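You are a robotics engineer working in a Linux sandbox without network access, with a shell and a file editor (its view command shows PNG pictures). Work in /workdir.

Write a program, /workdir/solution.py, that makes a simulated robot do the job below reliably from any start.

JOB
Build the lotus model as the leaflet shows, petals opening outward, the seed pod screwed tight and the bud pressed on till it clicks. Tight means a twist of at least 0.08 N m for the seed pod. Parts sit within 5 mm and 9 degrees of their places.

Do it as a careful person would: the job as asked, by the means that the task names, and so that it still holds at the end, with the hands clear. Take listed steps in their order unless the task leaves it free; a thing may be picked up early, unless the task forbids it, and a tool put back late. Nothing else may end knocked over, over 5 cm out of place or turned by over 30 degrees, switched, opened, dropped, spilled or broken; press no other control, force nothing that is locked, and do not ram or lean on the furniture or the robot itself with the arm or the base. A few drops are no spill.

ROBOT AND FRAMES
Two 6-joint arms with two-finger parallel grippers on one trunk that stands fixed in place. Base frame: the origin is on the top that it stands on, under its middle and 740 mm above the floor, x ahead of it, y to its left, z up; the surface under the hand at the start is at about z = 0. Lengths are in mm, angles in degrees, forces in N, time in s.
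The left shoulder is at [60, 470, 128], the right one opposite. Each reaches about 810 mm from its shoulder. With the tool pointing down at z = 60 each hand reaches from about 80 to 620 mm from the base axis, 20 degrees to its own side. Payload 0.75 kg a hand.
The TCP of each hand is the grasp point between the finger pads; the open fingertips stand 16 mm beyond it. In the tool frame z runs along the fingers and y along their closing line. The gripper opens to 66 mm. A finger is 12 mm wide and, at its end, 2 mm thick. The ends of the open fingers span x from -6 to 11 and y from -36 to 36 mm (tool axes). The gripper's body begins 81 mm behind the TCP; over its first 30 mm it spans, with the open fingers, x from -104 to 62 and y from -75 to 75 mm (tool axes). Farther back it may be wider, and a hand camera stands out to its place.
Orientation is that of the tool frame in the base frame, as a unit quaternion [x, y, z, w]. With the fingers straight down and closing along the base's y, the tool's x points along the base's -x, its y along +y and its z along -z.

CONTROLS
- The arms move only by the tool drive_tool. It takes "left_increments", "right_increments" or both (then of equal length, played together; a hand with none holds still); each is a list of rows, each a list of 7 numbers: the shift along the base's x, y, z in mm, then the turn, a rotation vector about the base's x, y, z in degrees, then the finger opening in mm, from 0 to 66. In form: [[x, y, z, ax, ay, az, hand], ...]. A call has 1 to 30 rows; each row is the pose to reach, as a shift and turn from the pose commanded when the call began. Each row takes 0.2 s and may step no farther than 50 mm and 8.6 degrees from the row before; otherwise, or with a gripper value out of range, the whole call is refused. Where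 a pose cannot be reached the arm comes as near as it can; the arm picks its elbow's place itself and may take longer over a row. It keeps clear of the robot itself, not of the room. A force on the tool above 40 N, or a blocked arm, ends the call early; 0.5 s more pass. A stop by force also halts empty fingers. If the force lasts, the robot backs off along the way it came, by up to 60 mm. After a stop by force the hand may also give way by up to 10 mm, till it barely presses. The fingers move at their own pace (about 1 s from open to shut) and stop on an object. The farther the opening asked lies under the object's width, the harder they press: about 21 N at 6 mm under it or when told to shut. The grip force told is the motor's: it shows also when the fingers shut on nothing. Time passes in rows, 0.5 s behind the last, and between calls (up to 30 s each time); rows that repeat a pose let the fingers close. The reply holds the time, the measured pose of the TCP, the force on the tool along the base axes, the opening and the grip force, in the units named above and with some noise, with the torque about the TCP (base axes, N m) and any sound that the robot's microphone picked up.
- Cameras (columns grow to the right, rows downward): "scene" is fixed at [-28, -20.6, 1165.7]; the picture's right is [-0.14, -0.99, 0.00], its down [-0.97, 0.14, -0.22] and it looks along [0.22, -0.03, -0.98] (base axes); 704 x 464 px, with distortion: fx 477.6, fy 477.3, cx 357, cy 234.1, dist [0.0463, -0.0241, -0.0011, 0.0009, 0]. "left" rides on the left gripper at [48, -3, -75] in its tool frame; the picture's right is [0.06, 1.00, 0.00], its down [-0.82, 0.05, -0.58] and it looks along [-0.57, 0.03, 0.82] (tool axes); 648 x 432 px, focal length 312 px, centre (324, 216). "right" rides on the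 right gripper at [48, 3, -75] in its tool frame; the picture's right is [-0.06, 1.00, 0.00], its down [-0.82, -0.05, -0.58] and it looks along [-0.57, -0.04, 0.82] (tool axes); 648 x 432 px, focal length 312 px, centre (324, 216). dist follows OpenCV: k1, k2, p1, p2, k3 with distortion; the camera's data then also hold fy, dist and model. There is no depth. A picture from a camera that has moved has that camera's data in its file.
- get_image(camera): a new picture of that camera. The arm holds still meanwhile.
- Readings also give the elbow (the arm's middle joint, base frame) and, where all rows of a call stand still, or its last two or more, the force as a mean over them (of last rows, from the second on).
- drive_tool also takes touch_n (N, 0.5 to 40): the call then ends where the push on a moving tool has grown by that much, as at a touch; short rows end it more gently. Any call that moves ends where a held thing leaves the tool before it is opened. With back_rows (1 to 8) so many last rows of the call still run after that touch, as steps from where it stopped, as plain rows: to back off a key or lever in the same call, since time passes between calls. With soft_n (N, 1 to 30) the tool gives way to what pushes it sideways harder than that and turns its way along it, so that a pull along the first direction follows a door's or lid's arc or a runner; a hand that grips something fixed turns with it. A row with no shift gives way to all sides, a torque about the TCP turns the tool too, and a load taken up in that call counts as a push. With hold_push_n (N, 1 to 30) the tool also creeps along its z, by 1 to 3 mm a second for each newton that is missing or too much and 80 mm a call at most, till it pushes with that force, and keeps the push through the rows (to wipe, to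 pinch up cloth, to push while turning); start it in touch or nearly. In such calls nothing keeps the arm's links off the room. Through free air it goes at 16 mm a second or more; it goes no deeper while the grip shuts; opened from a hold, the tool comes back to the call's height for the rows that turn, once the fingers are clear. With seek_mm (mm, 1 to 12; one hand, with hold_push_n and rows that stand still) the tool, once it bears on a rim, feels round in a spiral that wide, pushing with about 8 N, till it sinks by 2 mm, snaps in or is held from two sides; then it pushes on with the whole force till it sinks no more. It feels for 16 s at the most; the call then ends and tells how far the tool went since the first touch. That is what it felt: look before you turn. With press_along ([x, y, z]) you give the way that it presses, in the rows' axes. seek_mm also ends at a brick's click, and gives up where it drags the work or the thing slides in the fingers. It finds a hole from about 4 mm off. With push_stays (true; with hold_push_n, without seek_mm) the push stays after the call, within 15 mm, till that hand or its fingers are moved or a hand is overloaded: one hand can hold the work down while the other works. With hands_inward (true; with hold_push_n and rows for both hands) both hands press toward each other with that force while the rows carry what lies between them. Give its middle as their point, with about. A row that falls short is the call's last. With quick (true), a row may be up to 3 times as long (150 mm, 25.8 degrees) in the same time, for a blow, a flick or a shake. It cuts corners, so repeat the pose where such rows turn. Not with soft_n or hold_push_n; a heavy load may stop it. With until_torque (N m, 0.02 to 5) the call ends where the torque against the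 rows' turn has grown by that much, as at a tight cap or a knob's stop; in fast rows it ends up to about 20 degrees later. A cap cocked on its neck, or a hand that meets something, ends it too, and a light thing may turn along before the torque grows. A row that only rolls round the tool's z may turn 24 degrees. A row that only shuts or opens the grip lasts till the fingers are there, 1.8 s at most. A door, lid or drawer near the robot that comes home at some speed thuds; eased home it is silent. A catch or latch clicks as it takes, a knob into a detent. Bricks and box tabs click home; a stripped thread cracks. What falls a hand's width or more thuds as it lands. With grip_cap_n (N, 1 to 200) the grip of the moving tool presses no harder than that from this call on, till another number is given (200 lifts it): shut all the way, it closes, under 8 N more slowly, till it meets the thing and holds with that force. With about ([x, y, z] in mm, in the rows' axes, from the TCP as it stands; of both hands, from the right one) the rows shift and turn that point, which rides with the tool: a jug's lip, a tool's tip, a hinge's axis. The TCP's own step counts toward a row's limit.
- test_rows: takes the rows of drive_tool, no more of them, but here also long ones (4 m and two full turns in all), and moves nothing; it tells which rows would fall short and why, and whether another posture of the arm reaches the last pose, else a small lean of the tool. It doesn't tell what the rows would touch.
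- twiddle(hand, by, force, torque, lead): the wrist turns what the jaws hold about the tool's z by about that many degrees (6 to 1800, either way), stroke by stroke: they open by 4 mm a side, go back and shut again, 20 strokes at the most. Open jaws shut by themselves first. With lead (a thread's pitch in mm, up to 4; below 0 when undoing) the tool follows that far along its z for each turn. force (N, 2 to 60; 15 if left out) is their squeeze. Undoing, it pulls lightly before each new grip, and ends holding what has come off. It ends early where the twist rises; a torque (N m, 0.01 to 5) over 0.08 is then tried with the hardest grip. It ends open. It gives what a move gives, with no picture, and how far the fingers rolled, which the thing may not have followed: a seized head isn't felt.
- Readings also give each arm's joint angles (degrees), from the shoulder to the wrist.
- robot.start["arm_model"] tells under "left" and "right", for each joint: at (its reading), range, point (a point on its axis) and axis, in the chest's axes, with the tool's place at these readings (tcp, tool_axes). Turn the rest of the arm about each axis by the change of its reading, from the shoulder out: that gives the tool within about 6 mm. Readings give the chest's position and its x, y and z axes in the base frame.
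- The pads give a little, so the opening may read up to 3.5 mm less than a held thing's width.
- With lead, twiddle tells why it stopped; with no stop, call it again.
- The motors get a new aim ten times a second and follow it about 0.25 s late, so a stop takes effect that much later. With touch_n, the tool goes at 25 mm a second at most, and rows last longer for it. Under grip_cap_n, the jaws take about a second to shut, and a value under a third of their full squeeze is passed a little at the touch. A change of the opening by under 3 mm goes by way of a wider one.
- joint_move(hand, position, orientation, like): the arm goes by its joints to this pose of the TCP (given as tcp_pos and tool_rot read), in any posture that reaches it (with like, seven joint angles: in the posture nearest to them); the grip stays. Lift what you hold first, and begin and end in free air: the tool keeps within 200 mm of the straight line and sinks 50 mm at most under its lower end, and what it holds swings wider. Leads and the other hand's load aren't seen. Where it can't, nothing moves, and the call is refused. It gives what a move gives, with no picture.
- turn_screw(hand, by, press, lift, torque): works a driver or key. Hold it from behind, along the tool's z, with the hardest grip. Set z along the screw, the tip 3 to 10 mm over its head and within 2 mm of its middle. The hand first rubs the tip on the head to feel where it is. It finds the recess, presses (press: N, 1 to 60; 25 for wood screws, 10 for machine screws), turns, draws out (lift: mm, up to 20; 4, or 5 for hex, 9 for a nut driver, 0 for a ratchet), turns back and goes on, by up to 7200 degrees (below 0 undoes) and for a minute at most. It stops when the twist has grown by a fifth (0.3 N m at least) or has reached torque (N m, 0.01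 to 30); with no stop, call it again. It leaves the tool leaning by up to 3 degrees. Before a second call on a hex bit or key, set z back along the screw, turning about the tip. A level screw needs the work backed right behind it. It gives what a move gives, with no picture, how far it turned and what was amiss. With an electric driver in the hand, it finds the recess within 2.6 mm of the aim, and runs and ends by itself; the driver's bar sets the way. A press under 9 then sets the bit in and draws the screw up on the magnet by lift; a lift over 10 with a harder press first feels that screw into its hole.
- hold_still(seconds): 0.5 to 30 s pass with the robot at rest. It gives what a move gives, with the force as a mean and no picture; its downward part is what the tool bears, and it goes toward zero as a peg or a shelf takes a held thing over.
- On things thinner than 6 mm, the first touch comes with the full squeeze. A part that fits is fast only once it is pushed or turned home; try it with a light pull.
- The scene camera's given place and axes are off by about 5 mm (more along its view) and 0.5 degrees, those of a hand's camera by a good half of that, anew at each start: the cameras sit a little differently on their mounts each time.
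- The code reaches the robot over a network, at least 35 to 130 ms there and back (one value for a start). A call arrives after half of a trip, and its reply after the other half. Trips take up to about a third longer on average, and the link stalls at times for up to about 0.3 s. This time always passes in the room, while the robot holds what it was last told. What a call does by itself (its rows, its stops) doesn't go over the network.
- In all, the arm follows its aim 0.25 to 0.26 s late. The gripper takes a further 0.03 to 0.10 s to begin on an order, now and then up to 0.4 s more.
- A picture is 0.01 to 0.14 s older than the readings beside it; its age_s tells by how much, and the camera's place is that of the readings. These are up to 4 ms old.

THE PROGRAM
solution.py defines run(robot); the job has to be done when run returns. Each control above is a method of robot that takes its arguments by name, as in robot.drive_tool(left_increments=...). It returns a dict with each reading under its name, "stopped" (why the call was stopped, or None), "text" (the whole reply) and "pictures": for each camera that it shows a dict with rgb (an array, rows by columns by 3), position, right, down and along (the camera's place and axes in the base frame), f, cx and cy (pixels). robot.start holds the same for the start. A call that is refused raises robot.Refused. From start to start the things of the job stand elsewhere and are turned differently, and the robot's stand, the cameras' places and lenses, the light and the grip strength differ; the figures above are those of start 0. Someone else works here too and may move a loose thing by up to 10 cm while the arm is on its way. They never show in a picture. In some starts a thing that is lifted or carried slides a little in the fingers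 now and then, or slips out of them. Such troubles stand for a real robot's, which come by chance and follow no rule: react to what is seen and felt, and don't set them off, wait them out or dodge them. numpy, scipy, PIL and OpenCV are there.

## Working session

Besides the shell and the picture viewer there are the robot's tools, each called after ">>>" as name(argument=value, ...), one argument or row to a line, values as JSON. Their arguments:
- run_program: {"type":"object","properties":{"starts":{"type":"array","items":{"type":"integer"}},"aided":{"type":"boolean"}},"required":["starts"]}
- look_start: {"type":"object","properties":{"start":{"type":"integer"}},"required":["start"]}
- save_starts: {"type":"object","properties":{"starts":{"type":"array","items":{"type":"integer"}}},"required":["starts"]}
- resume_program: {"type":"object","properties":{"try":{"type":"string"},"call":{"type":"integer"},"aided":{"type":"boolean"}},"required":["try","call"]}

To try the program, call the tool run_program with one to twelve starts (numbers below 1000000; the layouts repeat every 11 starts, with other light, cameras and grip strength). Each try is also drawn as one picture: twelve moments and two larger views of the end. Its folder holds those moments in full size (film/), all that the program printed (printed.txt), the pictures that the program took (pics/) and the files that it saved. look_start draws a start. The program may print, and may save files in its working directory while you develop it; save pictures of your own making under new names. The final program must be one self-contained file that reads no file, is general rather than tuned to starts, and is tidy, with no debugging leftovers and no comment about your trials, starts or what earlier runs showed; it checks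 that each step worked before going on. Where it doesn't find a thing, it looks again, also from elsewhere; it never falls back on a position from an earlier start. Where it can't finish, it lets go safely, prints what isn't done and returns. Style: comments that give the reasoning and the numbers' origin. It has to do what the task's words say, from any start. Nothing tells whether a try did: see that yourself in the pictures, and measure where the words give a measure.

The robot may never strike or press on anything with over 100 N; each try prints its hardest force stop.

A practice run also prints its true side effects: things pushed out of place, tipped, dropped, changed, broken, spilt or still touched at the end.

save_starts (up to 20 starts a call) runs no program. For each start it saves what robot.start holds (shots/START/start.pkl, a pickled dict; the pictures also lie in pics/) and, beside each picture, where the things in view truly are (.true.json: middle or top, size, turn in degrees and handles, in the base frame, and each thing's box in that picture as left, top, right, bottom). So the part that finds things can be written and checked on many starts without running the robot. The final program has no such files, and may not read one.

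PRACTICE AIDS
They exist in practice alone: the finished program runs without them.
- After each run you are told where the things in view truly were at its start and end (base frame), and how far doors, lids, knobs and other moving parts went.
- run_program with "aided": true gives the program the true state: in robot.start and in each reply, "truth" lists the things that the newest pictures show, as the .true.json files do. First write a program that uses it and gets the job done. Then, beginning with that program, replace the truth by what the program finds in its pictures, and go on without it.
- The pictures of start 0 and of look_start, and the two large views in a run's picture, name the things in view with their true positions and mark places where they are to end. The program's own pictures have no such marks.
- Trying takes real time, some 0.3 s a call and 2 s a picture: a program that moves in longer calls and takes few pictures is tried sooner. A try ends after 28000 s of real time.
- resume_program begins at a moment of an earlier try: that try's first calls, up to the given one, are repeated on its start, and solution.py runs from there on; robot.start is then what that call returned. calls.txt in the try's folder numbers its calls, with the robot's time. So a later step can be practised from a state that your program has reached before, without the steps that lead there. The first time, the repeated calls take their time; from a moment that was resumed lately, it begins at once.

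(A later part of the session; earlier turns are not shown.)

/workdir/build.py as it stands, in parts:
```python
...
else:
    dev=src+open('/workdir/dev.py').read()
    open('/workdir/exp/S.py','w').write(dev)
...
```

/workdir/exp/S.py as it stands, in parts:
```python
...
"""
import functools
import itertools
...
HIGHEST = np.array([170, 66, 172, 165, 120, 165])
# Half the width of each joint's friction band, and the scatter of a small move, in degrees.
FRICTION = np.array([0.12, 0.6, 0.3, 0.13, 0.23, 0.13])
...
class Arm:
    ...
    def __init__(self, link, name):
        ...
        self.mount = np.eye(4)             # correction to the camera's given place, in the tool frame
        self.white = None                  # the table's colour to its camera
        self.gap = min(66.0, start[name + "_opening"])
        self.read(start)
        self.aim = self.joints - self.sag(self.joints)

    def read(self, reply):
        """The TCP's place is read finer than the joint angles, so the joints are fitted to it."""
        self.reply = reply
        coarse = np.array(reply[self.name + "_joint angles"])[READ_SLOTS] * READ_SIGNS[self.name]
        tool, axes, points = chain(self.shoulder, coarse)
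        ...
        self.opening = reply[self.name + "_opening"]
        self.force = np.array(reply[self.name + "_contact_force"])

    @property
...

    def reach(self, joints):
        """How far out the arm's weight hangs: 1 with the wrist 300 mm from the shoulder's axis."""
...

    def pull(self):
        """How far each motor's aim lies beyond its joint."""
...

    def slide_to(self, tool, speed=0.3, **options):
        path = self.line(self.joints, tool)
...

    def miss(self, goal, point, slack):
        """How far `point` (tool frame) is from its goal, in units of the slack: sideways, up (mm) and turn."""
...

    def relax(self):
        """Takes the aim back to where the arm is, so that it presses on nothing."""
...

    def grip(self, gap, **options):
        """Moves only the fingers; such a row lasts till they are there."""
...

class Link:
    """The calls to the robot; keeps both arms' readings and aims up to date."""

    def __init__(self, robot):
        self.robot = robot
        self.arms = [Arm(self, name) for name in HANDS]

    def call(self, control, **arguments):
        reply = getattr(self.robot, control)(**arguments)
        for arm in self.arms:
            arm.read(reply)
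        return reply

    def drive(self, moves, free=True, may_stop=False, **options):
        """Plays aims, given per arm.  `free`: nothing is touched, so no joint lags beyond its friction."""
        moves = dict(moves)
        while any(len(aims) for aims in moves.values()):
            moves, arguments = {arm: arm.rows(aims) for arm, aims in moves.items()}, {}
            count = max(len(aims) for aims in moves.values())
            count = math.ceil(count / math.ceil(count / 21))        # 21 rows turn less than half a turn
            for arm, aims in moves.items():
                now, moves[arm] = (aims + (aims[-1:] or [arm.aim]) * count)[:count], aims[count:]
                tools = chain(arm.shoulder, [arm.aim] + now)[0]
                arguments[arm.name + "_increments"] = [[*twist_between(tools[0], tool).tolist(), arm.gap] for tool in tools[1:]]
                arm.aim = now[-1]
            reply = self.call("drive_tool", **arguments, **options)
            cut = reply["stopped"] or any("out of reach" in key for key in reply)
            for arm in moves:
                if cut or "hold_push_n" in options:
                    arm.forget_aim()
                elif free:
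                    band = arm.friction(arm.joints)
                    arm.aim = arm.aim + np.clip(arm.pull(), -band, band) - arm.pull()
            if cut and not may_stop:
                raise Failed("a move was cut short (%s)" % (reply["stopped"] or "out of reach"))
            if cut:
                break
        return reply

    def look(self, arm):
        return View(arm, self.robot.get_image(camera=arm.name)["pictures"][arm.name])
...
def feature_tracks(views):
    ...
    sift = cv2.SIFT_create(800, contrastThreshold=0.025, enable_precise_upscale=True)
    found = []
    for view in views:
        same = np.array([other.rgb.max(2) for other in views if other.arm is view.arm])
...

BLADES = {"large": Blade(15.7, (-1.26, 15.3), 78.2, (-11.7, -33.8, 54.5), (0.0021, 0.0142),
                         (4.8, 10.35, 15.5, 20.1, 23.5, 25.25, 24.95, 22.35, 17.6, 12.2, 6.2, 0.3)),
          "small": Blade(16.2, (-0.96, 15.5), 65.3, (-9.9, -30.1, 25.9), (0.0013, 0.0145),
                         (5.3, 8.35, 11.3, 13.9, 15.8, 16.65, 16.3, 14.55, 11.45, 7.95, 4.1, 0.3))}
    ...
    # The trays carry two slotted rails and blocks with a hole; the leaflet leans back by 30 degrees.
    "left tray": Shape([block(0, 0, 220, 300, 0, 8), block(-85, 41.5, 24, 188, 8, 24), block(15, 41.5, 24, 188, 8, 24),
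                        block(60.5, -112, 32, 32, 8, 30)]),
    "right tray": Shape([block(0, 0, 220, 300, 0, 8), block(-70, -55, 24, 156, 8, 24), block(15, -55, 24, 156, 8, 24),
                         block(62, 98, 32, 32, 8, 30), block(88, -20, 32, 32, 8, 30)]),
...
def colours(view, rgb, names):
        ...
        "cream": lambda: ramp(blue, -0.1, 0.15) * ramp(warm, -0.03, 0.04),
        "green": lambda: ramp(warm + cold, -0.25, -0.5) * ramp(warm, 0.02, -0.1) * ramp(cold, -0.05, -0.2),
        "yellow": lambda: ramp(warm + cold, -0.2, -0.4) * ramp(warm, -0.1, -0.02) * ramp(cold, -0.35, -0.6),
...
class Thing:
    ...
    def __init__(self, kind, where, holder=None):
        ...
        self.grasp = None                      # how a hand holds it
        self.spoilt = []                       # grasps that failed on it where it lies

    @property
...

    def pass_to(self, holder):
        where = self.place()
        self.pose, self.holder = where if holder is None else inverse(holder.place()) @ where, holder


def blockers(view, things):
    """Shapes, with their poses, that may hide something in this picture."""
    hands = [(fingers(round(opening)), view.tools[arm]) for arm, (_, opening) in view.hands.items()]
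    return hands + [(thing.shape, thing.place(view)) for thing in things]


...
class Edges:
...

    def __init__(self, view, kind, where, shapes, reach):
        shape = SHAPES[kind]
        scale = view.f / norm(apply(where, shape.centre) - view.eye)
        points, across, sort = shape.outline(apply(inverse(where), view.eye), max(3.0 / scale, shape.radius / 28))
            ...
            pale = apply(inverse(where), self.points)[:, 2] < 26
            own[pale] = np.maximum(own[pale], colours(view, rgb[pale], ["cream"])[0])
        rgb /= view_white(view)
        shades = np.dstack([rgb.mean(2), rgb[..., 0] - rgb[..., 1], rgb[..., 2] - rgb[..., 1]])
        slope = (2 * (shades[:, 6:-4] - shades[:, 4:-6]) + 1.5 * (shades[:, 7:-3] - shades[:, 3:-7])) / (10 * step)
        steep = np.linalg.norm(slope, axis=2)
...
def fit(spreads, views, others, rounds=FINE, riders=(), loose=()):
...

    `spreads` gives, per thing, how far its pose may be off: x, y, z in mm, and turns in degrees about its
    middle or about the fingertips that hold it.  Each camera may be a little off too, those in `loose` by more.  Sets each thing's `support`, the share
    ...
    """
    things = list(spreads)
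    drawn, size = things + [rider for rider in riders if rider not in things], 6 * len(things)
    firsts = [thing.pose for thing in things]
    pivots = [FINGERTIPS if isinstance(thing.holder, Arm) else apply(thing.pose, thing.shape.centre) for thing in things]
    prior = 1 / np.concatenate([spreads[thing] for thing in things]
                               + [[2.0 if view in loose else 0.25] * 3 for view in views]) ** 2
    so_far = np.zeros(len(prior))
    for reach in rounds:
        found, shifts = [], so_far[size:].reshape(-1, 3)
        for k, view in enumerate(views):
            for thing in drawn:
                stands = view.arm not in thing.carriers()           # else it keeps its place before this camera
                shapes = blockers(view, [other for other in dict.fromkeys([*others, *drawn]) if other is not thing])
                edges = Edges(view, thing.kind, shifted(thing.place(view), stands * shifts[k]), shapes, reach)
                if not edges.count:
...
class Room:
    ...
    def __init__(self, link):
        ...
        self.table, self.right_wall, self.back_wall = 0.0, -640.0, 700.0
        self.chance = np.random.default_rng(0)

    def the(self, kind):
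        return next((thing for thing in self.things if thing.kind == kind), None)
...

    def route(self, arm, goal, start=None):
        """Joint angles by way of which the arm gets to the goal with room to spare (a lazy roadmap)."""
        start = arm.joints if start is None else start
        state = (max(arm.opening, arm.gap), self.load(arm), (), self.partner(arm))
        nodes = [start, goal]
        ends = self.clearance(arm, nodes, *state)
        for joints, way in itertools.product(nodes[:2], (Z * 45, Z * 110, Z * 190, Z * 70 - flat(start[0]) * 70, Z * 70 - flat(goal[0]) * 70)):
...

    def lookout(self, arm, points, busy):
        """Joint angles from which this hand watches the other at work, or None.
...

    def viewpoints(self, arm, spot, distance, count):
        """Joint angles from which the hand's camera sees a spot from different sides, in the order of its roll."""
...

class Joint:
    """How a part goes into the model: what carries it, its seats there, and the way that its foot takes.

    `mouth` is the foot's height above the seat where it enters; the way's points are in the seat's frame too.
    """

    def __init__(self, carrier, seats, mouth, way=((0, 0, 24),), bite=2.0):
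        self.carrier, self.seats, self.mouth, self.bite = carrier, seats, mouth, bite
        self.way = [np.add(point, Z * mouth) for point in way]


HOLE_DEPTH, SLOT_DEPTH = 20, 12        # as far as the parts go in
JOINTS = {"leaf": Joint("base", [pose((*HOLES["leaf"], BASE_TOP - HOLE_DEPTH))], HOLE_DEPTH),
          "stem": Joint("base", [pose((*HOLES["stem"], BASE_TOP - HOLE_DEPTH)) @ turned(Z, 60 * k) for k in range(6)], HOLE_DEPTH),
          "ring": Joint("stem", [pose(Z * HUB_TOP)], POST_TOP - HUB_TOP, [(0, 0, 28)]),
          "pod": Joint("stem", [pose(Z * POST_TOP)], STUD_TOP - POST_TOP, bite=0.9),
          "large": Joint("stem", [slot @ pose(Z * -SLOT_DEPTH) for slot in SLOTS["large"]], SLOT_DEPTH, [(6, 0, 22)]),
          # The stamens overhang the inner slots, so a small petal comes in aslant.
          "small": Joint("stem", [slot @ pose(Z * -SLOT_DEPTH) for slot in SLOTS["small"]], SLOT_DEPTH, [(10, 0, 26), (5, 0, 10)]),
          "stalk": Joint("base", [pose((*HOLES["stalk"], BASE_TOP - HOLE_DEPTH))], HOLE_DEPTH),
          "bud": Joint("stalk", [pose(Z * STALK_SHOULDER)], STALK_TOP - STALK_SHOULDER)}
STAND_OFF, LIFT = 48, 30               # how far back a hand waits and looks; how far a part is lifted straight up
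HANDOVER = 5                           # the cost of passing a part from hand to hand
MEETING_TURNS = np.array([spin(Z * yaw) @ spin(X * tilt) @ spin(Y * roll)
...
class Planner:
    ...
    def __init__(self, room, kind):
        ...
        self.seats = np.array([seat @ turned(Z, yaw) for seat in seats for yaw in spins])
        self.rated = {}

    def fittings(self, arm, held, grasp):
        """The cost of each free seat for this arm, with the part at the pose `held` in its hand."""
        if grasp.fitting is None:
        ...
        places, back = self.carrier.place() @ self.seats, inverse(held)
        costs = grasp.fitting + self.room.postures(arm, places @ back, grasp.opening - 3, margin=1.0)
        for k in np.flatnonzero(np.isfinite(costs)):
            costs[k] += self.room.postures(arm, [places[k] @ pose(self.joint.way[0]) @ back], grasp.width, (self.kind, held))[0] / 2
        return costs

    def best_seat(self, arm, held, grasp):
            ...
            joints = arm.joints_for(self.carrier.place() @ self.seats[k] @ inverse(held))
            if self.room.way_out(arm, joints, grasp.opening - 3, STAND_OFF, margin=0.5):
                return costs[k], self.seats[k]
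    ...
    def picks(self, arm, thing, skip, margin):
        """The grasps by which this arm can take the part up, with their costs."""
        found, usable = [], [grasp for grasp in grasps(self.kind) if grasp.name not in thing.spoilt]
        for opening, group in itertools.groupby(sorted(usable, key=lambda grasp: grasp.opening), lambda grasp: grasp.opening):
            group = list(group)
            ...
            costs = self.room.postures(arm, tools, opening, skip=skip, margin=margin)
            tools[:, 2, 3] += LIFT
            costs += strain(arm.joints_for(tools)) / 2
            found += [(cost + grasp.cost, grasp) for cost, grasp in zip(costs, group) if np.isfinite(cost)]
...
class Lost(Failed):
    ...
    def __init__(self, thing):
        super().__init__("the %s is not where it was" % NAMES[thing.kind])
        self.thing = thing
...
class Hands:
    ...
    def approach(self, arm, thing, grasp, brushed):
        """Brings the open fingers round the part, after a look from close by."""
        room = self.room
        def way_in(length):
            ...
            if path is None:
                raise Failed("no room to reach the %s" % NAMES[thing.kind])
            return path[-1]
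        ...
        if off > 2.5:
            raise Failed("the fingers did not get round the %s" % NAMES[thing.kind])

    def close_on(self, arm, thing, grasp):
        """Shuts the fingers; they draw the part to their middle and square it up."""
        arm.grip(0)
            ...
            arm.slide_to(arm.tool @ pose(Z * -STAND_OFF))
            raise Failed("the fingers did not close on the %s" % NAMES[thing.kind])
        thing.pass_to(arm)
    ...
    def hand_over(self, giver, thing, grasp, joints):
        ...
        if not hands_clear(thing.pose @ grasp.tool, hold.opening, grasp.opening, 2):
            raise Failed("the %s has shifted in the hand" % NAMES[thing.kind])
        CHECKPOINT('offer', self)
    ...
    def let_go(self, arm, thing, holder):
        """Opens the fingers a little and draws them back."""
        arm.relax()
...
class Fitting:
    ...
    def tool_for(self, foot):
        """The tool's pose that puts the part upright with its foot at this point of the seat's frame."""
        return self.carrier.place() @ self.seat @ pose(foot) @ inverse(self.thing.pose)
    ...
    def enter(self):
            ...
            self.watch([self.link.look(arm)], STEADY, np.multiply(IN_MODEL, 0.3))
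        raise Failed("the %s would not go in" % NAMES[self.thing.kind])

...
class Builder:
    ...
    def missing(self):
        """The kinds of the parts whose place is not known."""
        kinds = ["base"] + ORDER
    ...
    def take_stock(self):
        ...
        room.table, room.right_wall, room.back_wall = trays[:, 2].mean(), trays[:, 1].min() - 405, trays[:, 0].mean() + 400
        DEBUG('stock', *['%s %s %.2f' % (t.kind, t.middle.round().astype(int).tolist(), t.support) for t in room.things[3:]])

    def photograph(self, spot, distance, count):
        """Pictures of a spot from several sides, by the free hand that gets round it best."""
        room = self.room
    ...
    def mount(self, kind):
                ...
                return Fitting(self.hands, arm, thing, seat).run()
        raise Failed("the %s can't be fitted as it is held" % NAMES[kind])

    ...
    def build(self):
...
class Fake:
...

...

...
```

View /workdir/v/a.png

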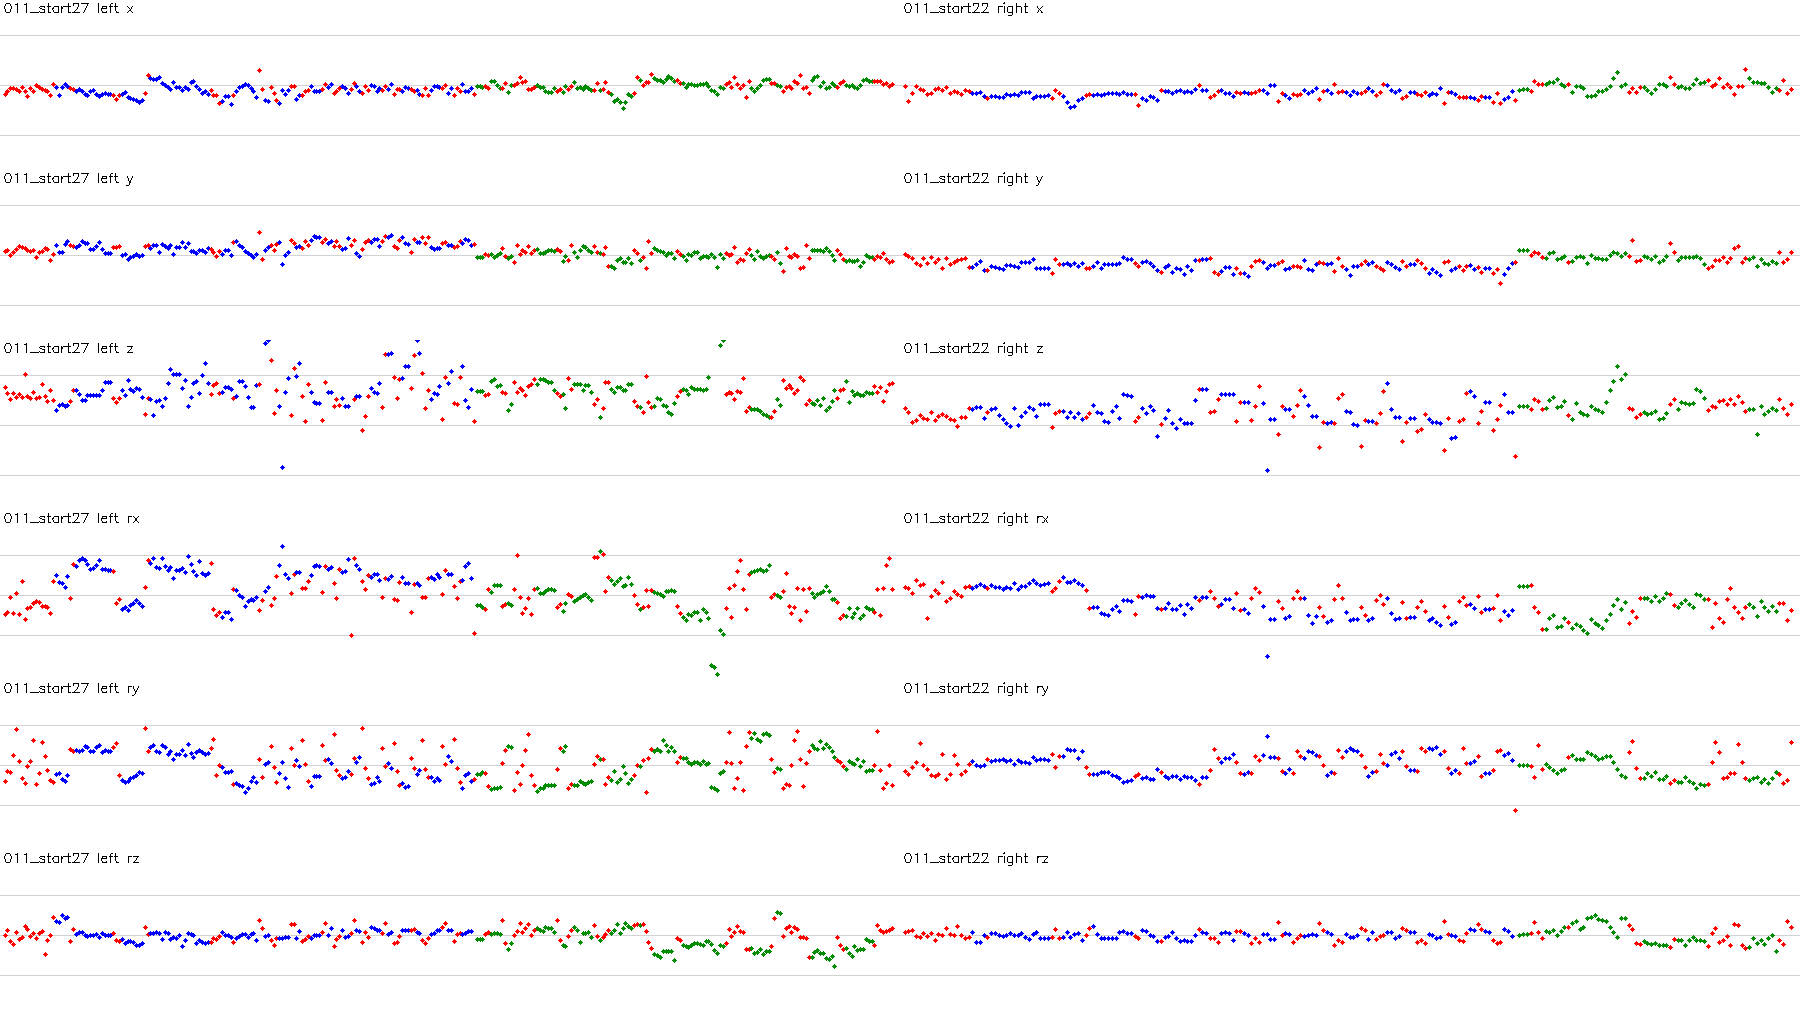

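```bash
cd /workdir/exp; export OMP_NUM_THREADS=1 OPENBLAS_NUM_THREADS=1; cat > an15.py <<'E'
from an13 import *
def offmap(sh,q):
    T,ax,pt=chain(sh,q); J=np.c_[np.cross(ax,T[:3,3]-pt)*RAD,ax].T; B=np.eye(6); B[3:,3:]=T[:3,:3]
    return np.linalg.solve(J,B)
mad=lambda x:1.48*np.median(abs(x-np.median(x)))
def build(run,h):
    D=[s for s in data(run) if s['hand']==h and np.isfinite(s['aims']).all() and not s['stop'] and s['j1'][4]>25 and s['j1'][2]>28]; eps=sorted({s['ep'] for s in D}); A=[];y=[];info=[]
    for s in D:
        g=torque(s['sh'],s['j1']); M=offmap(s['sh'],s['j1'])
        for j in range(6):
            d=lastdir(s,j)
            if d and abs(s['j1'][j]-s['j0'][j])>.15:
                a=np.zeros(18+6*len(eps)); a[j]=g[j]; a[6+j]=d; a[12+j]=d*abs(g[j]); e=eps.index(s['ep']); a[18+6*e:24+6*e]=-M[j]
                A.append(a); y.append(s['aims'][-1,j]-s['j1'][j]); info.append((j,s['n'],abs(s['j1']-s['j0']).max(),d,s['j1'][j]-s['j0'][j],s['aims'][-1,j]-s['aims'][-2,j],len(s['aims'])-1))
    return np.array(A),np.array(y),np.array(info)
if __name__=='__main__':
  for run in ('011_start22','011_start24','011_start27'):
    for h in HANDS:
        A,y,info=build(run,h); w=np.ones(len(y))
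        for _ in range(10):
            c=np.linalg.solve((A.T*w)@A+np.diag(np.r_[[.02]*18,[1e-4]*(A.shape[1]-18)]),(A.T*w)@y); r=y-A@c; w=1/(1+(r/.25)**2)
        J=info[:,0]; print(run[-2:],h[0],'sag',c[:6],'band',c[6:12],'load',c[12:18].round(3)); print('     off',c[18:24],'res big',np.array([mad(r[(J==j)&(info[:,2]>8)]) for j in range(6)]),'small',np.array([mad(r[(J==j)&(info[:,2]<8)]) for j in range(6)]))
E
python3 an15.py
```

```text
22 l sag [ 0.   -0.14 -0.04 -0.27 -0.36 -0.67] band [0.18 0.71 0.89 0.05 0.25 0.18] load [ 0.    0.04 -0.12  0.29 -0.39  1.16]
     off [ 0.48 -0.06  4.71 -0.05 -0.85 -0.02] res big [0.15 0.22 0.17 0.15 0.17 0.22] small [0.12 0.16 0.26 0.23 0.3  0.2 ]
22 r sag [ 0.   -0.16 -0.06 -0.32 -0.31 -1.09] band [0.14 0.55 0.6  0.09 0.17 0.23] load [ 0.    0.07 -0.06  0.14 -0.02 -0.02]
     off [-1.18 -1.12  4.45 -0.28 -0.77  0.05] res big [0.18 0.19 0.21 0.13 0.15 0.24] small [0.13 0.18 0.17 0.26 0.17 0.24]
24 l sag [ 0.   -0.14 -0.07 -0.3   0.22 -0.37] band [0.12 0.54 0.54 0.02 0.07 0.23] load [ 0.    0.06 -0.04  0.35  0.48  0.55]
     off [-0.64 -0.    5.59  0.02 -0.97  0.04] res big [0.1  0.13 0.23 0.14 0.22 0.21] small [0.11 0.11 0.27 0.11 0.28 0.23]
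24 r sag [ 0.   -0.13 -0.1  -0.12 -0.21  0.25] band [0.17 0.46 0.23 0.1  0.24 0.11] load [ 0.    0.07  0.05  0.24 -0.11  0.21]
     off [ 0.2   0.4   3.15 -0.35 -0.64  0.01] res big [0.1  0.14 0.19 0.19 0.17 0.12] small [0.13 0.16 0.21 0.25 0.22 0.22]
27 l sag [ 0.   -0.13 -0.08 -0.37 -0.21 -0.33] band [ 0.13  0.43 -0.19  0.07  0.18  0.19] load [ 0.    0.07  0.11  0.1   0.05 -0.66]
     off [-0.46 -0.02  8.77  1.01 -0.74 -0.01] res big [0.13 0.2  0.26 0.13 0.19 0.28] small [0.13 0.14 0.21 0.18 0.24 0.24]
27 r sag [ 0.   -0.13 -0.06 -0.37 -0.23 -1.16] band [0.17 0.5  0.56 0.13 0.23 0.2 ] load [ 0.    0.07 -0.04  0.06 -0.03 -0.78]
     off [ 0.47  0.56  5.76 -0.7  -0.89 -0.15] res big [0.13 0.18 0.24 0.16 0.23 0.24] small [0.14 0.17 0.26 0.3  0.24 0.25]
```

```bash
cd /workdir/exp; export OMP_NUM_THREADS=1 OPENBLAS_NUM_THREADS=1; cat > an16.py <<'E'
from an15 import *
class L: pass
SAG=np.array([0,.135,.07,.3,.27,0]); B0=np.array([.15,.52,.38,.09,.2,.19]); B1=np.array([0,.066,0,.15,0,0])
# creep of a resting arm
out=[]
for run in ('011_start22','011_start24','011_start27'):
    st,g=records(run); link=L(); link.robot=L(); link.robot.start=st; arms=[Arm(link,h) for h in HANDS]; D={(s['n'],s['hand']):s for s in data(run)}; last={}
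    for n,(name,kw,r) in enumerate(g,1):
        if 'left_tcp_pos' not in r: continue
        for a in arms:
            a.read(r)
            if (n,a.name) in D: s=D[n,a.name]; last[a]=(r['time'],a.joints.copy(),np.array([lastdir(s,j) for j in range(6)]),s['gap']) if len(s['aims'])>4 else None
            elif last.get(a): out.append((r['time']-last[a][0],*((a.joints-last[a][1])*np.where(last[a][2],last[a][2],np.nan))))
out=np.array(out)
for lo,hi in ((0,2),(2,4),(4,8),(8,16),(16,32),(32,100)):
    m=(out[:,0]>lo)&(out[:,0]<=hi); print(lo,hi,m.sum(),np.nanmedian(out[m,1:],0).round(3),np.nanstd(out[m,1:],0).round(3))
E
python3 an16.py
```

```text
0 2 6 [0.07 0.05 0.03 0.04 0.09 0.  ] [0.08 0.03 0.06 0.1  0.03 0.07]
2 4 29 [0.06 0.07 0.14 0.03 0.05 0.01] [0.08 0.07 0.06 0.08 0.05 0.09]
4 8 117 [0.09 0.12 0.2  0.03 0.09 0.01] [0.08 0.06 0.08 0.07 0.06 0.07]
8 16 279 [0.11 0.21 0.29 0.06 0.11 0.02] [0.08 0.08 0.11 0.08 0.07 2.49]
16 32 257 [0.18 0.37 0.37 0.09 0.19 0.04] [0.11 0.12 0.14 0.1  0.08 0.1 ]
32 100 303 [0.21 0.7  0.38 0.13 0.22 0.08] [0.12 0.18 0.15 0.13 0.1  0.13]
```

```bash
cd /workdir/exp; export OMP_NUM_THREADS=1 OPENBLAS_NUM_THREADS=1; cat > an17.py <<'E'
from an15 import *
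SAG=np.array([0,.135,.07,.3,.27,0]); B0=np.array([.15,.52,.38,.09,.2,.19]); B1=np.array([0,.066,0,.15,0,0])
def sim(run,h,gain,bgain,stuck):
    D=[s for s in data(run) if s['hand']==h and np.isfinite(s['aims']).all()]; E=[]; ep=-1; scale=np.zeros(6)
    for s in D:
        sh=s['sh']; Ts=chain(sh,s['aims'])[0]
        if s['ep']!=ep: ep=s['ep']; aim=s['j0']-SAG*torque(sh,s['j0']); doubt=np.ones(6)
        T0=chain(sh,aim)[0]; aims=unchain(sh,np.array([nudged(T0,twist_between(Ts[0],T)) for T in Ts[1:]]))
        if not np.isfinite(aims).all(): aim=s['j1']-SAG*torque(sh,s['j1']); continue
        g=torque(sh,s['j1']); band=B0+B1*abs(g)+scale; q=s['j0'].copy(); aims=aims+360*np.round((s['aims'][1:]-aims)/360)
        for a in aims:
            gg=torque(sh,a); to=a+SAG*gg; b=B0+B1*abs(gg)+scale; q=np.clip(q,to-b,to+b)
        aim=aims[-1]; err=s['j1']-q; P=pose((3,0,45)); e=twist_between(chain(sh,q)[0]@P,chain(sh,s['j1'])[0]@P)
        size=abs(s['j1']-s['j0']).max(); E.append((size,abs(q-s['j0']).max(),*e))
        if norm(e[:3])>6: continue
        pull=aim+SAG*g-q; slid=(abs(pull)>.85*band)|(abs(err)>.15)
        k=np.where(slid,np.maximum(gain,doubt),stuck); aim=aim+k*err; doubt=np.where(slid,doubt*.6,doubt)
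        scale=scale-bgain*np.sign(pull)*np.clip(err,-.3,.3)*(abs(pull)>.85*band)
    return np.array(E)
for gain,bgain,stuck in ((.1,0,0),(.2,0,0),(.35,0,0),(.35,0,.35),(.6,0,0),(1,0,0),(.2,.05,0),(.2,.1,.2),(.35,.1,.35)):
    E=np.vstack([sim(r,h,gain,bgain,stuck) for r in ('011_start22','011_start24','011_start27') for h in HANDS])
    f=lambda m:np.array([1.48*np.median(abs(x)) for x in E[m,2:].T])
    print(gain,bgain,stuck,'big',f(E[:,0]>8),'mid',f((E[:,0]<8)&(E[:,0]>1.2)),'small',f((E[:,0]<1.2)&(E[:,1]>.2)))
st,g=records('013_start22')
for name,kw,r in g:
    if name=='get_image': print(list(r), list(r['pictures']['left'])); break
E
python3 an17.py
```

```text
0.1 0 0 big [0.74 0.76 1.02 0.18 0.17 0.21] mid [0.77 0.69 1.47 0.24 0.16 0.17] small [0.73 0.76 1.13 0.2  0.2  0.16]
0.2 0 0 big [0.76 0.76 1.07 0.18 0.17 0.21] mid [0.74 0.71 1.44 0.24 0.17 0.18] small [0.73 0.82 1.06 0.21 0.18 0.16]
0.35 0 0 big [0.78 0.8  1.07 0.19 0.18 0.21] mid [0.74 0.72 1.43 0.25 0.18 0.19] small [0.69 0.77 0.97 0.2  0.18 0.17]
0.35 0 0.35 big [0.78 0.78 1.09 0.19 0.18 0.21] mid [0.74 0.75 1.48 0.25 0.16 0.19] small [0.71 0.78 0.96 0.21 0.18 0.16]
0.6 0 0 big [0.87 0.86 1.21 0.2  0.2  0.22] mid [0.88 0.83 1.65 0.25 0.2  0.2 ] small [0.72 0.78 1.04 0.2  0.18 0.18]
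1 0 0 big [1.03 1.06 1.45 0.24 0.24 0.26] mid [1.   1.   1.8  0.28 0.22 0.24] small [0.79 0.91 1.29 0.23 0.19 0.18]
0.2 0.05 0 big [0.75 0.74 0.9  0.18 0.17 0.19] mid [0.71 0.69 1.19 0.23 0.18 0.19] small [0.65 0.76 0.98 0.2  0.17 0.17]
0.2 0.1 0.2 big [0.74 0.76 0.91 0.19 0.17 0.19] mid [0.79 0.79 1.1  0.22 0.18 0.19] small [0.66 0.76 0.99 0.19 0.17 0.16]
0.35 0.1 0.35 big [0.85 0.83 0.95 0.19 0.18 0.2 ] mid [0.78 0.79 1.16 0.25 0.18 0.2 ] small [0.69 0.78 0.98 0.2  0.19 0.16]
['stopped', 'taken', 'pictures'] ['position', 'right', 'down', 'along', 'f', 'cx', 'cy', 'age_s', 'rgb']
```

```bash
cd /workdir; awk '$1>=660 && $1<=706' runs/013_start27/printed.txt | sed 's/  */ /g' | cut -c1-190; python3 exp/mont.py runs/013_start27/dv/0688_over* runs/013_start27/dv/069[0-9]*after* runs/013_start27/dv/070[0-2]*after* runs/013_start27/dv/0618_over* -o v/a.jpg -c 4 -s 0.55 --crop 300,0,1000,700
```

```text
 661 1448 reply drive_tool stopped in row 2 (right hand): it sank and bears again, or is held from two sides; the commanded pose is now the measured one {'the right tool went since the first
 661 1448 SEEK stalk (0, 0) 6 start=[-0.5 -1.8 19.7] dt=6.4 f=[-0.1 -3. 1.1] op=8.8
 663 1448 after 0.83 0.51 hand=[ 1. 4. -0.4] seen=[ 0.9 0.5 -0.5] tilt=[-1. -0. -0.] held=[-0.5 -0. -0. 1.8 1.1 -0.4] car=[-0.4 -0.9 0.4 -0.2]
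 668 1453 left 0.86 0.46 hand=[0. 0. 0.] seen=[ 0.8 0.4 -0.4] tilt=[-0. 0. -1.] held=[-0.3 -1. -0.4 0.1 0. -0.9] car=[ 0.1 0.6 -0.2 0.1]
 668 1453 plan right [ 451. -176. 39.] round 0 30 0 cost=0.29 brushed=0
 671 1463 sight bud [0.8] moved=[ 0. -0.8 -0.1 0.4 -0.1 -1.9]
 677 1470 at grasp 0.42 [ 0.01 -0.39 0.4 0.38 0.28 0.15]
 678 1472 gripped round 0 30 0 opening=30.8 width=33.2
 680 1474 sight bud [0.75] moved=[-0.3 -1.2 0.3 -2. 0. -2.1]
 680 1474 next right fit=0.03 relay=inf grasp=None at=None
 682 1478 sight bud [0.65, 0.65, 0.65, 0.65, 0.54, 0.26] moved=[ 0.3 -0.3 0.1 -0.8 -0.2 -1.3]
 682 1478 lookout [-54.57 -24.44 121.51 -25.02 52.61 49.29]
 684 1483 first 0.70 0.93 hand=[ 2.4 0.2 33.6] seen=[ 3. 0.7 33. ] tilt=[1. 0. 2.] held=[-0.1 0. 0.2 -0.3 0.7 -0.5] car=[ 0.2 0.9 0.5 -0.1]
 688 1486 over 0.67 0.87 hand=[ 1.3 0.7 12.8] seen=[ 1.5 0.4 12.7] tilt=[-0. -0. 0.] held=[ 0.3 -0.3 -0.1 0.1 -0.1 -0.2] car=[ 0.4 0.4 0. -0.5]
 691 1507 reply drive_tool None {'the right tool went since the first touch': [-0.3, 2.8, -0.7]}
 691 1507 SEEK bud (0, 0) 3 start=[-0.8 1.2 11.2] dt=17.8 f=[-2.3 -7.5 6.3] op=30.4
 693 1507 after 0.72 0.59 hand=[3.3 4. 7.5] seen=[-1.5 2.8 7.7] tilt=[ 2. -3. -3.] held=[-0.2 0.1 -0.1 1.1 0.3 2.5] car=[-2. -3.9 -0. 0.2]
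 696 1509 out 0.69 0.77 hand=[-2.8 2.9 8. ] seen=[-2.8 2.2 8.3] tilt=[ 2. -3. -3.] held=[-0.3 0.2 -0.1 -0.1 -0.3 -0.6] car=[ 0.6 -0.4 -0. -0.1]
 699 1530 reply drive_tool None {'the right tool went since the first touch': [5.3, 1.4, -0.2]}
 699 1530 SEEK bud (2, 0) 3 start=[2.9 0.9 7.9] dt=16.7 f=[-0.1 11.4 14.4] op=30.4
 701 1530 after 0.64 0.61 hand=[ 8.9 -1. 8.1] seen=[6.5 1.6 7.1] tilt=[ 0. -1. 0.] held=[ 0.3 -0.2 0.4 -0.2 0.3 -0.5] car=[-2.7 0.7 0.5 -0.1]
 704 1532 out 0.65 0.75 hand=[ 5.4 -0.6 7.2] seen=[5.9 1.4 7.4] tilt=[-1. -1. 1.] held=[-0.1 0.2 -0.2 -0.3 0.2 -0.5] car=[-0. 1.6 0.2 -0.2]
```

View /workdir/v/a.jpg

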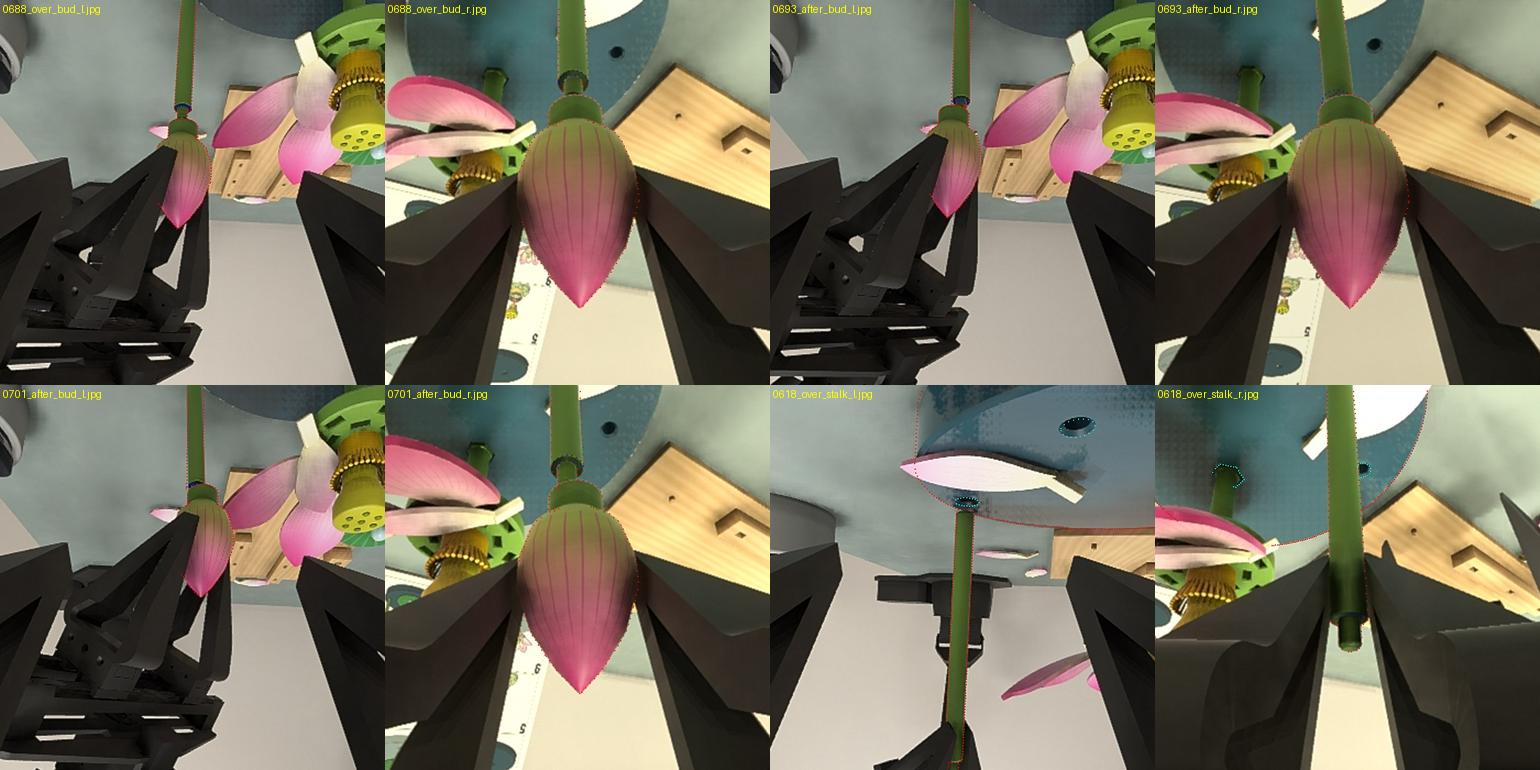

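```bash
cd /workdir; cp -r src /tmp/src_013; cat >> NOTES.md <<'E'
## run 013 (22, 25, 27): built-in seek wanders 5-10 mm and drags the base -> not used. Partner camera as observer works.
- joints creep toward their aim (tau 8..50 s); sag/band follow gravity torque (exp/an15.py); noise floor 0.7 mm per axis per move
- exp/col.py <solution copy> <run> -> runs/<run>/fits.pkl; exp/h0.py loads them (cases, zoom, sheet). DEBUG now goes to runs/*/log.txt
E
python3 - <<'E'
p='src/20_arm.py'; s=open(p).read()
def rep(a,b,cnt=1):
    global s
    assert a in s, a
    s=s.replace(a,b,cnt)
def cut(a,b,new):
    global s
    i=s.index(a); j=s.index(b,i); s=s[:i]+new+s[j:]
cut("# Half the width of each joint's friction band","ROW_MM",'''# Fitted to the readings of some thousand moves, in degrees: each joint's sag per N m of the arm's weight, half the
# width of its friction band (bare, and per N m), and the scatter of a small move.
SAG = np.array([0, 0.135, 0.07, 0.3, 0.27, 0])
FRICTION, LOADED_FRICTION = np.array([0.15, 0.52, 0.38, 0.09, 0.2, 0.19]), np.array([0, 0.066, 0, 0.15, 0, 0])
SCATTER = np.array([0.09, 0.16, 0.12, 0.09, 0.11, 0.11])
''')
rep('''        self.read(start)
        self.aim = self.joints - self.sag(self.joints)
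''','''        self.extra_friction = np.zeros(6)  # learnt on the way
        self.read(start)
        self.forget_aim()
''')
rep('''        self.reply = reply
''','')
rep('''        self.force = np.array(reply[self.name + "_contact_force"])
''','')
cut("    def reach(self, joints):","    def pull(self):",'''    def weight(self, joints):
        """The torque, in N m, that the weights of upper arm, forearm and hand (13, 12 and 10 N) put on each joint."""
        tool, axes, points = chain(self.shoulder, joints)
        middles = np.array([points[1:3].mean(0), points[[2, 4]].mean(0), apply(tool, (-15, 0, -115))])
        borne = np.array([13, 12, 10]) * (np.arange(6)[:, None] <= [1, 2, 5])
        return np.einsum("jm,jmi,ji->j", borne, np.cross(middles - points[:, None], -Z), axes) / 1000

    def sag(self, joints):
        return SAG * self.weight(joints)

    def friction(self, joints):
        return FRICTION + LOADED_FRICTION * abs(self.weight(joints)) + self.extra_friction

''')
rep('''        self.aim = self.joints - self.sag(self.joints)

    def aims_along''','''        self.aim, self.doubt = self.joints - self.sag(self.joints), 1.0

    def learn(self, start, aims):
        """Corrects the reckoned aim and the friction by a share of what a free move missed; most of a miss is chance."""
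        expected = start
        for aim in aims:
            middle, band = aim + self.sag(aim), self.friction(aim)
            expected = np.clip(expected, middle - band, middle + band)
        miss, pull = self.joints - expected, (middle - expected) / band
        self.aim, self.doubt = self.aim + max(0.22, self.doubt) * miss, 0.6 * self.doubt
        change = np.sign(pull) * (abs(pull) > 0.85) * np.clip(miss, -0.3, 0.3)
        self.extra_friction = np.clip(self.extra_friction - 0.05 * change, -FRICTION / 2, FRICTION)

    def aims_along''')
cut("    def slide_to(self","    def miss(",'''    def slide(self, *tools, speed=0.3, **options):
        """Moves the TCP straight from pose to pose."""
        path = [self.joints]
        for tool in tools:
            leg = self.line(path[-1], tool)
            if leg is None:
                raise Failed("the %s arm can't reach that far" % self.name)
            path += leg
        return self.follow(path[1:], speed, **options)

    def lean_on(self, tool, share=1.0):
        """Adds to the aim what is missing to a pose.  Repeated, it presses ever harder on what blocks the way,
        by some 1.4 N for each mm added, and straight on it: whatever drifts aside is brought back."""
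        missing = self.joints_for(tool) - self.joints
        if not abs(missing).max() < 8:
            raise Failed("the %s arm is at the end of its range" % self.name)
        return self.link.drive({self: [self.aim + missing * share * k / 3 for k in (1, 2, 3)]}, free=False)

''')
cut("class Link:","    def look(self",'''class Link:
    """The calls to the robot; keeps both arms' readings and aims up to date."""

    def __init__(self, robot):
        self.robot, self.heard = robot, ""
        self.arms = [Arm(self, name) for name in HANDS]

    def call(self, control, **arguments):
        try:
            reply = getattr(self.robot, control)(**arguments)
        except self.robot.Refused as refusal:
            raise Failed("a call was refused (%s)" % refusal) from refusal
        self.heard += str(reply.get("heard", ""))
        for arm in self.arms:
            arm.read(reply)
        return reply

    def drive(self, moves, free=True, may_stop=False, **options):
        """Plays aims, given per arm.  `free`: nothing is touched, so the move tells about aim and friction."""
        while any(len(aims) for aims in moves.values()):
            moves = {arm: arm.rows(aims) for arm, aims in moves.items()}
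            count = max(len(aims) for aims in moves.values())
            count = math.ceil(count / math.ceil(count / 21))        # 21 rows turn less than half a turn
            played = {arm: (aims + (aims[-1:] or [arm.aim]) * count)[:count] for arm, aims in moves.items()}
            moves = {arm: aims[count:] for arm, aims in moves.items()}
            starts, arguments = {arm: arm.joints for arm in moves}, {}
            for arm, aims in played.items():
                first, *tools = chain(arm.shoulder, [arm.aim] + aims)[0]
                arguments[arm.name + "_increments"] = [[*twist_between(first, tool).tolist(), arm.gap] for tool in tools]
            reply = self.call("drive_tool", **arguments, **options)
            cut = reply["stopped"] or any("out of reach" in key for key in reply)
            for arm, aims in played.items():
                arm.aim = aims[-1]
                if cut:
                    arm.forget_aim()
                elif free:
                    arm.learn(starts[arm], aims)
            if cut and not may_stop:
                raise Failed("a move was cut short (%s)" % (reply["stopped"] or "out of reach"))
            if cut:
                break
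        return reply

''')
open(p,'w').write(s)

p='src/45_parts.py'; s=open(p).read()
rep("Blade(15.7, (-1.26, 15.3)","Blade(16.5, (-1.26, 16.1)")
rep("Blade(16.2, (-0.96, 15.5)","Blade(16.5, (-0.96, 15.8)")
open(p,'w').write(s)

p='src/50_seeing.py'; s=open(p).read()
rep('''        "green": lambda''','''        "pale": lambda: ramp(warm, 0, 0.06) * ramp(cold, -0.36, -0.26) * ramp(green, -1.7, -1.3),
        "green": lambda''')
rep('''        self.spoilt = []                       # grasps that failed on it where it lies
''','''        self.seat = None                       # where it belongs on its carrier, once it is mounted
''')
rep('''    def pass_to(self, holder):
        where = self.place()
        self.pose, self.holder = where if holder is None else inverse(holder.place()) @ where, holder
''','''    def pass_to(self, holder):
        where = self.place()
        self.pose, self.holder, self.seat = where if holder is None else inverse(holder.place()) @ where, holder, None

    def pivot(self):
        """The point about which it is apt to turn, in its holder's frame: the fingertips, its seat or its middle."""
        if isinstance(self.holder, Arm):
            return FINGERTIPS
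        return apply(self.pose, self.shape.centre) if self.seat is None else self.seat[:3, 3] + Z * 8
''')
rep('''    def __init__(self, view, kind, where, shapes, reach):
        shape = SHAPES[kind]
''','''    def __init__(self, view, thing, where, shapes, reach):
        kind, shape = thing.kind, thing.shape
''')
rep('''            own[pale] = np.maximum(own[pale], colours(view, rgb[pale], ["cream"])[0])
''','''            own[pale] = np.maximum(own[pale], colours(view, rgb[pale], ["cream"])[0])
            if thing.holder:                # its shaded side is greyish: too common a colour to search by, but fit to follow
                own = np.maximum(own, 0.7 * colours(view, rgb, ["pale"])[0])
''')
rep("Edges(view, thing.kind, shifted","Edges(view, thing, shifted")
cut("    `spreads` gives, per thing","    things = list(spreads)",'''    `spreads` gives, per thing, how far its pose may be off, or off its seat: x, y, z in mm, and turns in degrees
    about its pivot.  Each camera may be a little off too, those in `loose` by more.  Sets each thing's `support`,
    the share of its contour that the pictures bear out, and `seen`, the count of contour points in view.
    """
''')
rep('''    firsts = [thing.pose for thing in things]
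    pivots = [FINGERTIPS if isinstance(thing.holder, Arm) else apply(thing.pose, thing.shape.centre) for thing in things]
''','''    firsts = [thing.pose if thing.seat is None else thing.seat for thing in things]
    pivots = [thing.pivot() for thing in things]
''')
rep('''    so_far = np.zeros(len(prior))
''','''    so_far = np.concatenate([twist_between(pose(pivot), thing.pose @ inverse(first) @ pose(pivot))
                             for thing, first, pivot in zip(things, firsts, pivots)] + [view.shift for view in views])
''')
rep('''    for thing in drawn:
        borne =''','''    for view, shift in zip(views, so_far[size:].reshape(-1, 3)):
        view.shift = shift * (view in loose)
    for thing in drawn:
        borne =''')
open(p,'w').write(s)

p='src/30_calib.py'; s=open(p).read()
rep('''        self.white = None
        self.rgb''','''        self.white = None
        self.shift = np.zeros(3)           # how far things seem displaced in it, against the other arm's pictures
        self.rgb''')
open(p,'w').write(s)

p='src/60_room.py'; s=open(p).read()
rep('''        self.chance = np.random.default_rng(0)
''','''        self.chance = np.random.default_rng(0)
        self.mishaps = []           # tool poses in which a grasp has failed
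''')
rep('''        start = arm.joints if start is None else start
        state =''','''        start = arm.joints
        if not within_range(goal, give=4):
            raise Failed("the %s arm can't reach that far" % arm.name)
        state =''')
rep("def route(self, arm, goal, start=None):","def route(self, arm, goal):")
cut("    def lookout(","    def viewpoints(",'''    def lookout(self, arm, points, busy, face=None):
        """Joint angles from which this hand watches the other at work, or None.

        The other arm goes through the joint angles `busy`.  The best place shows the most of the points, crosswise
        to the working hand's own camera, and looks squarely on the `face` (a normal) of a flat part.
        """
        other, spot = self.partner(arm), points.mean(0)
        tools = np.concatenate([looking_at(spot, distance, (-5, 10, 25, 40, 55)) for distance in (175, 215, 270)])
        costs, joints, eyes = self.postures(arm, tools, 66, margin=14) / 3, arm.joints_for(tools), posed(tools, CAMERA[None])[:, 0]
        theirs, sizes = self.body(other, np.array(busy), 44)
        sights, own = unit(spot - eyes), unit(spot - apply(other.tool_at(busy[0]), CAMERA))
        costs += np.linalg.norm(eyes - spot, axis=1) / 60 + 4 * (sights @ own) ** 2 + self.chance.random(len(costs))
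        if face is not None:
            costs += 6 * ramp(abs(sights @ face), 0.8, 0.2)
        shapes, best = [(thing.shape, thing.place()) for thing in self.things if thing.holder is not other], (np.inf, None)
        for k in np.argsort(costs):
            if costs[k] >= best[0]:
                break
            centres, radii = self.body(arm, joints[k:k + 1], 66)
            if min((cdist(centres[0], each) - radii[:, None] - sizes).min() for each in theirs) > 22:
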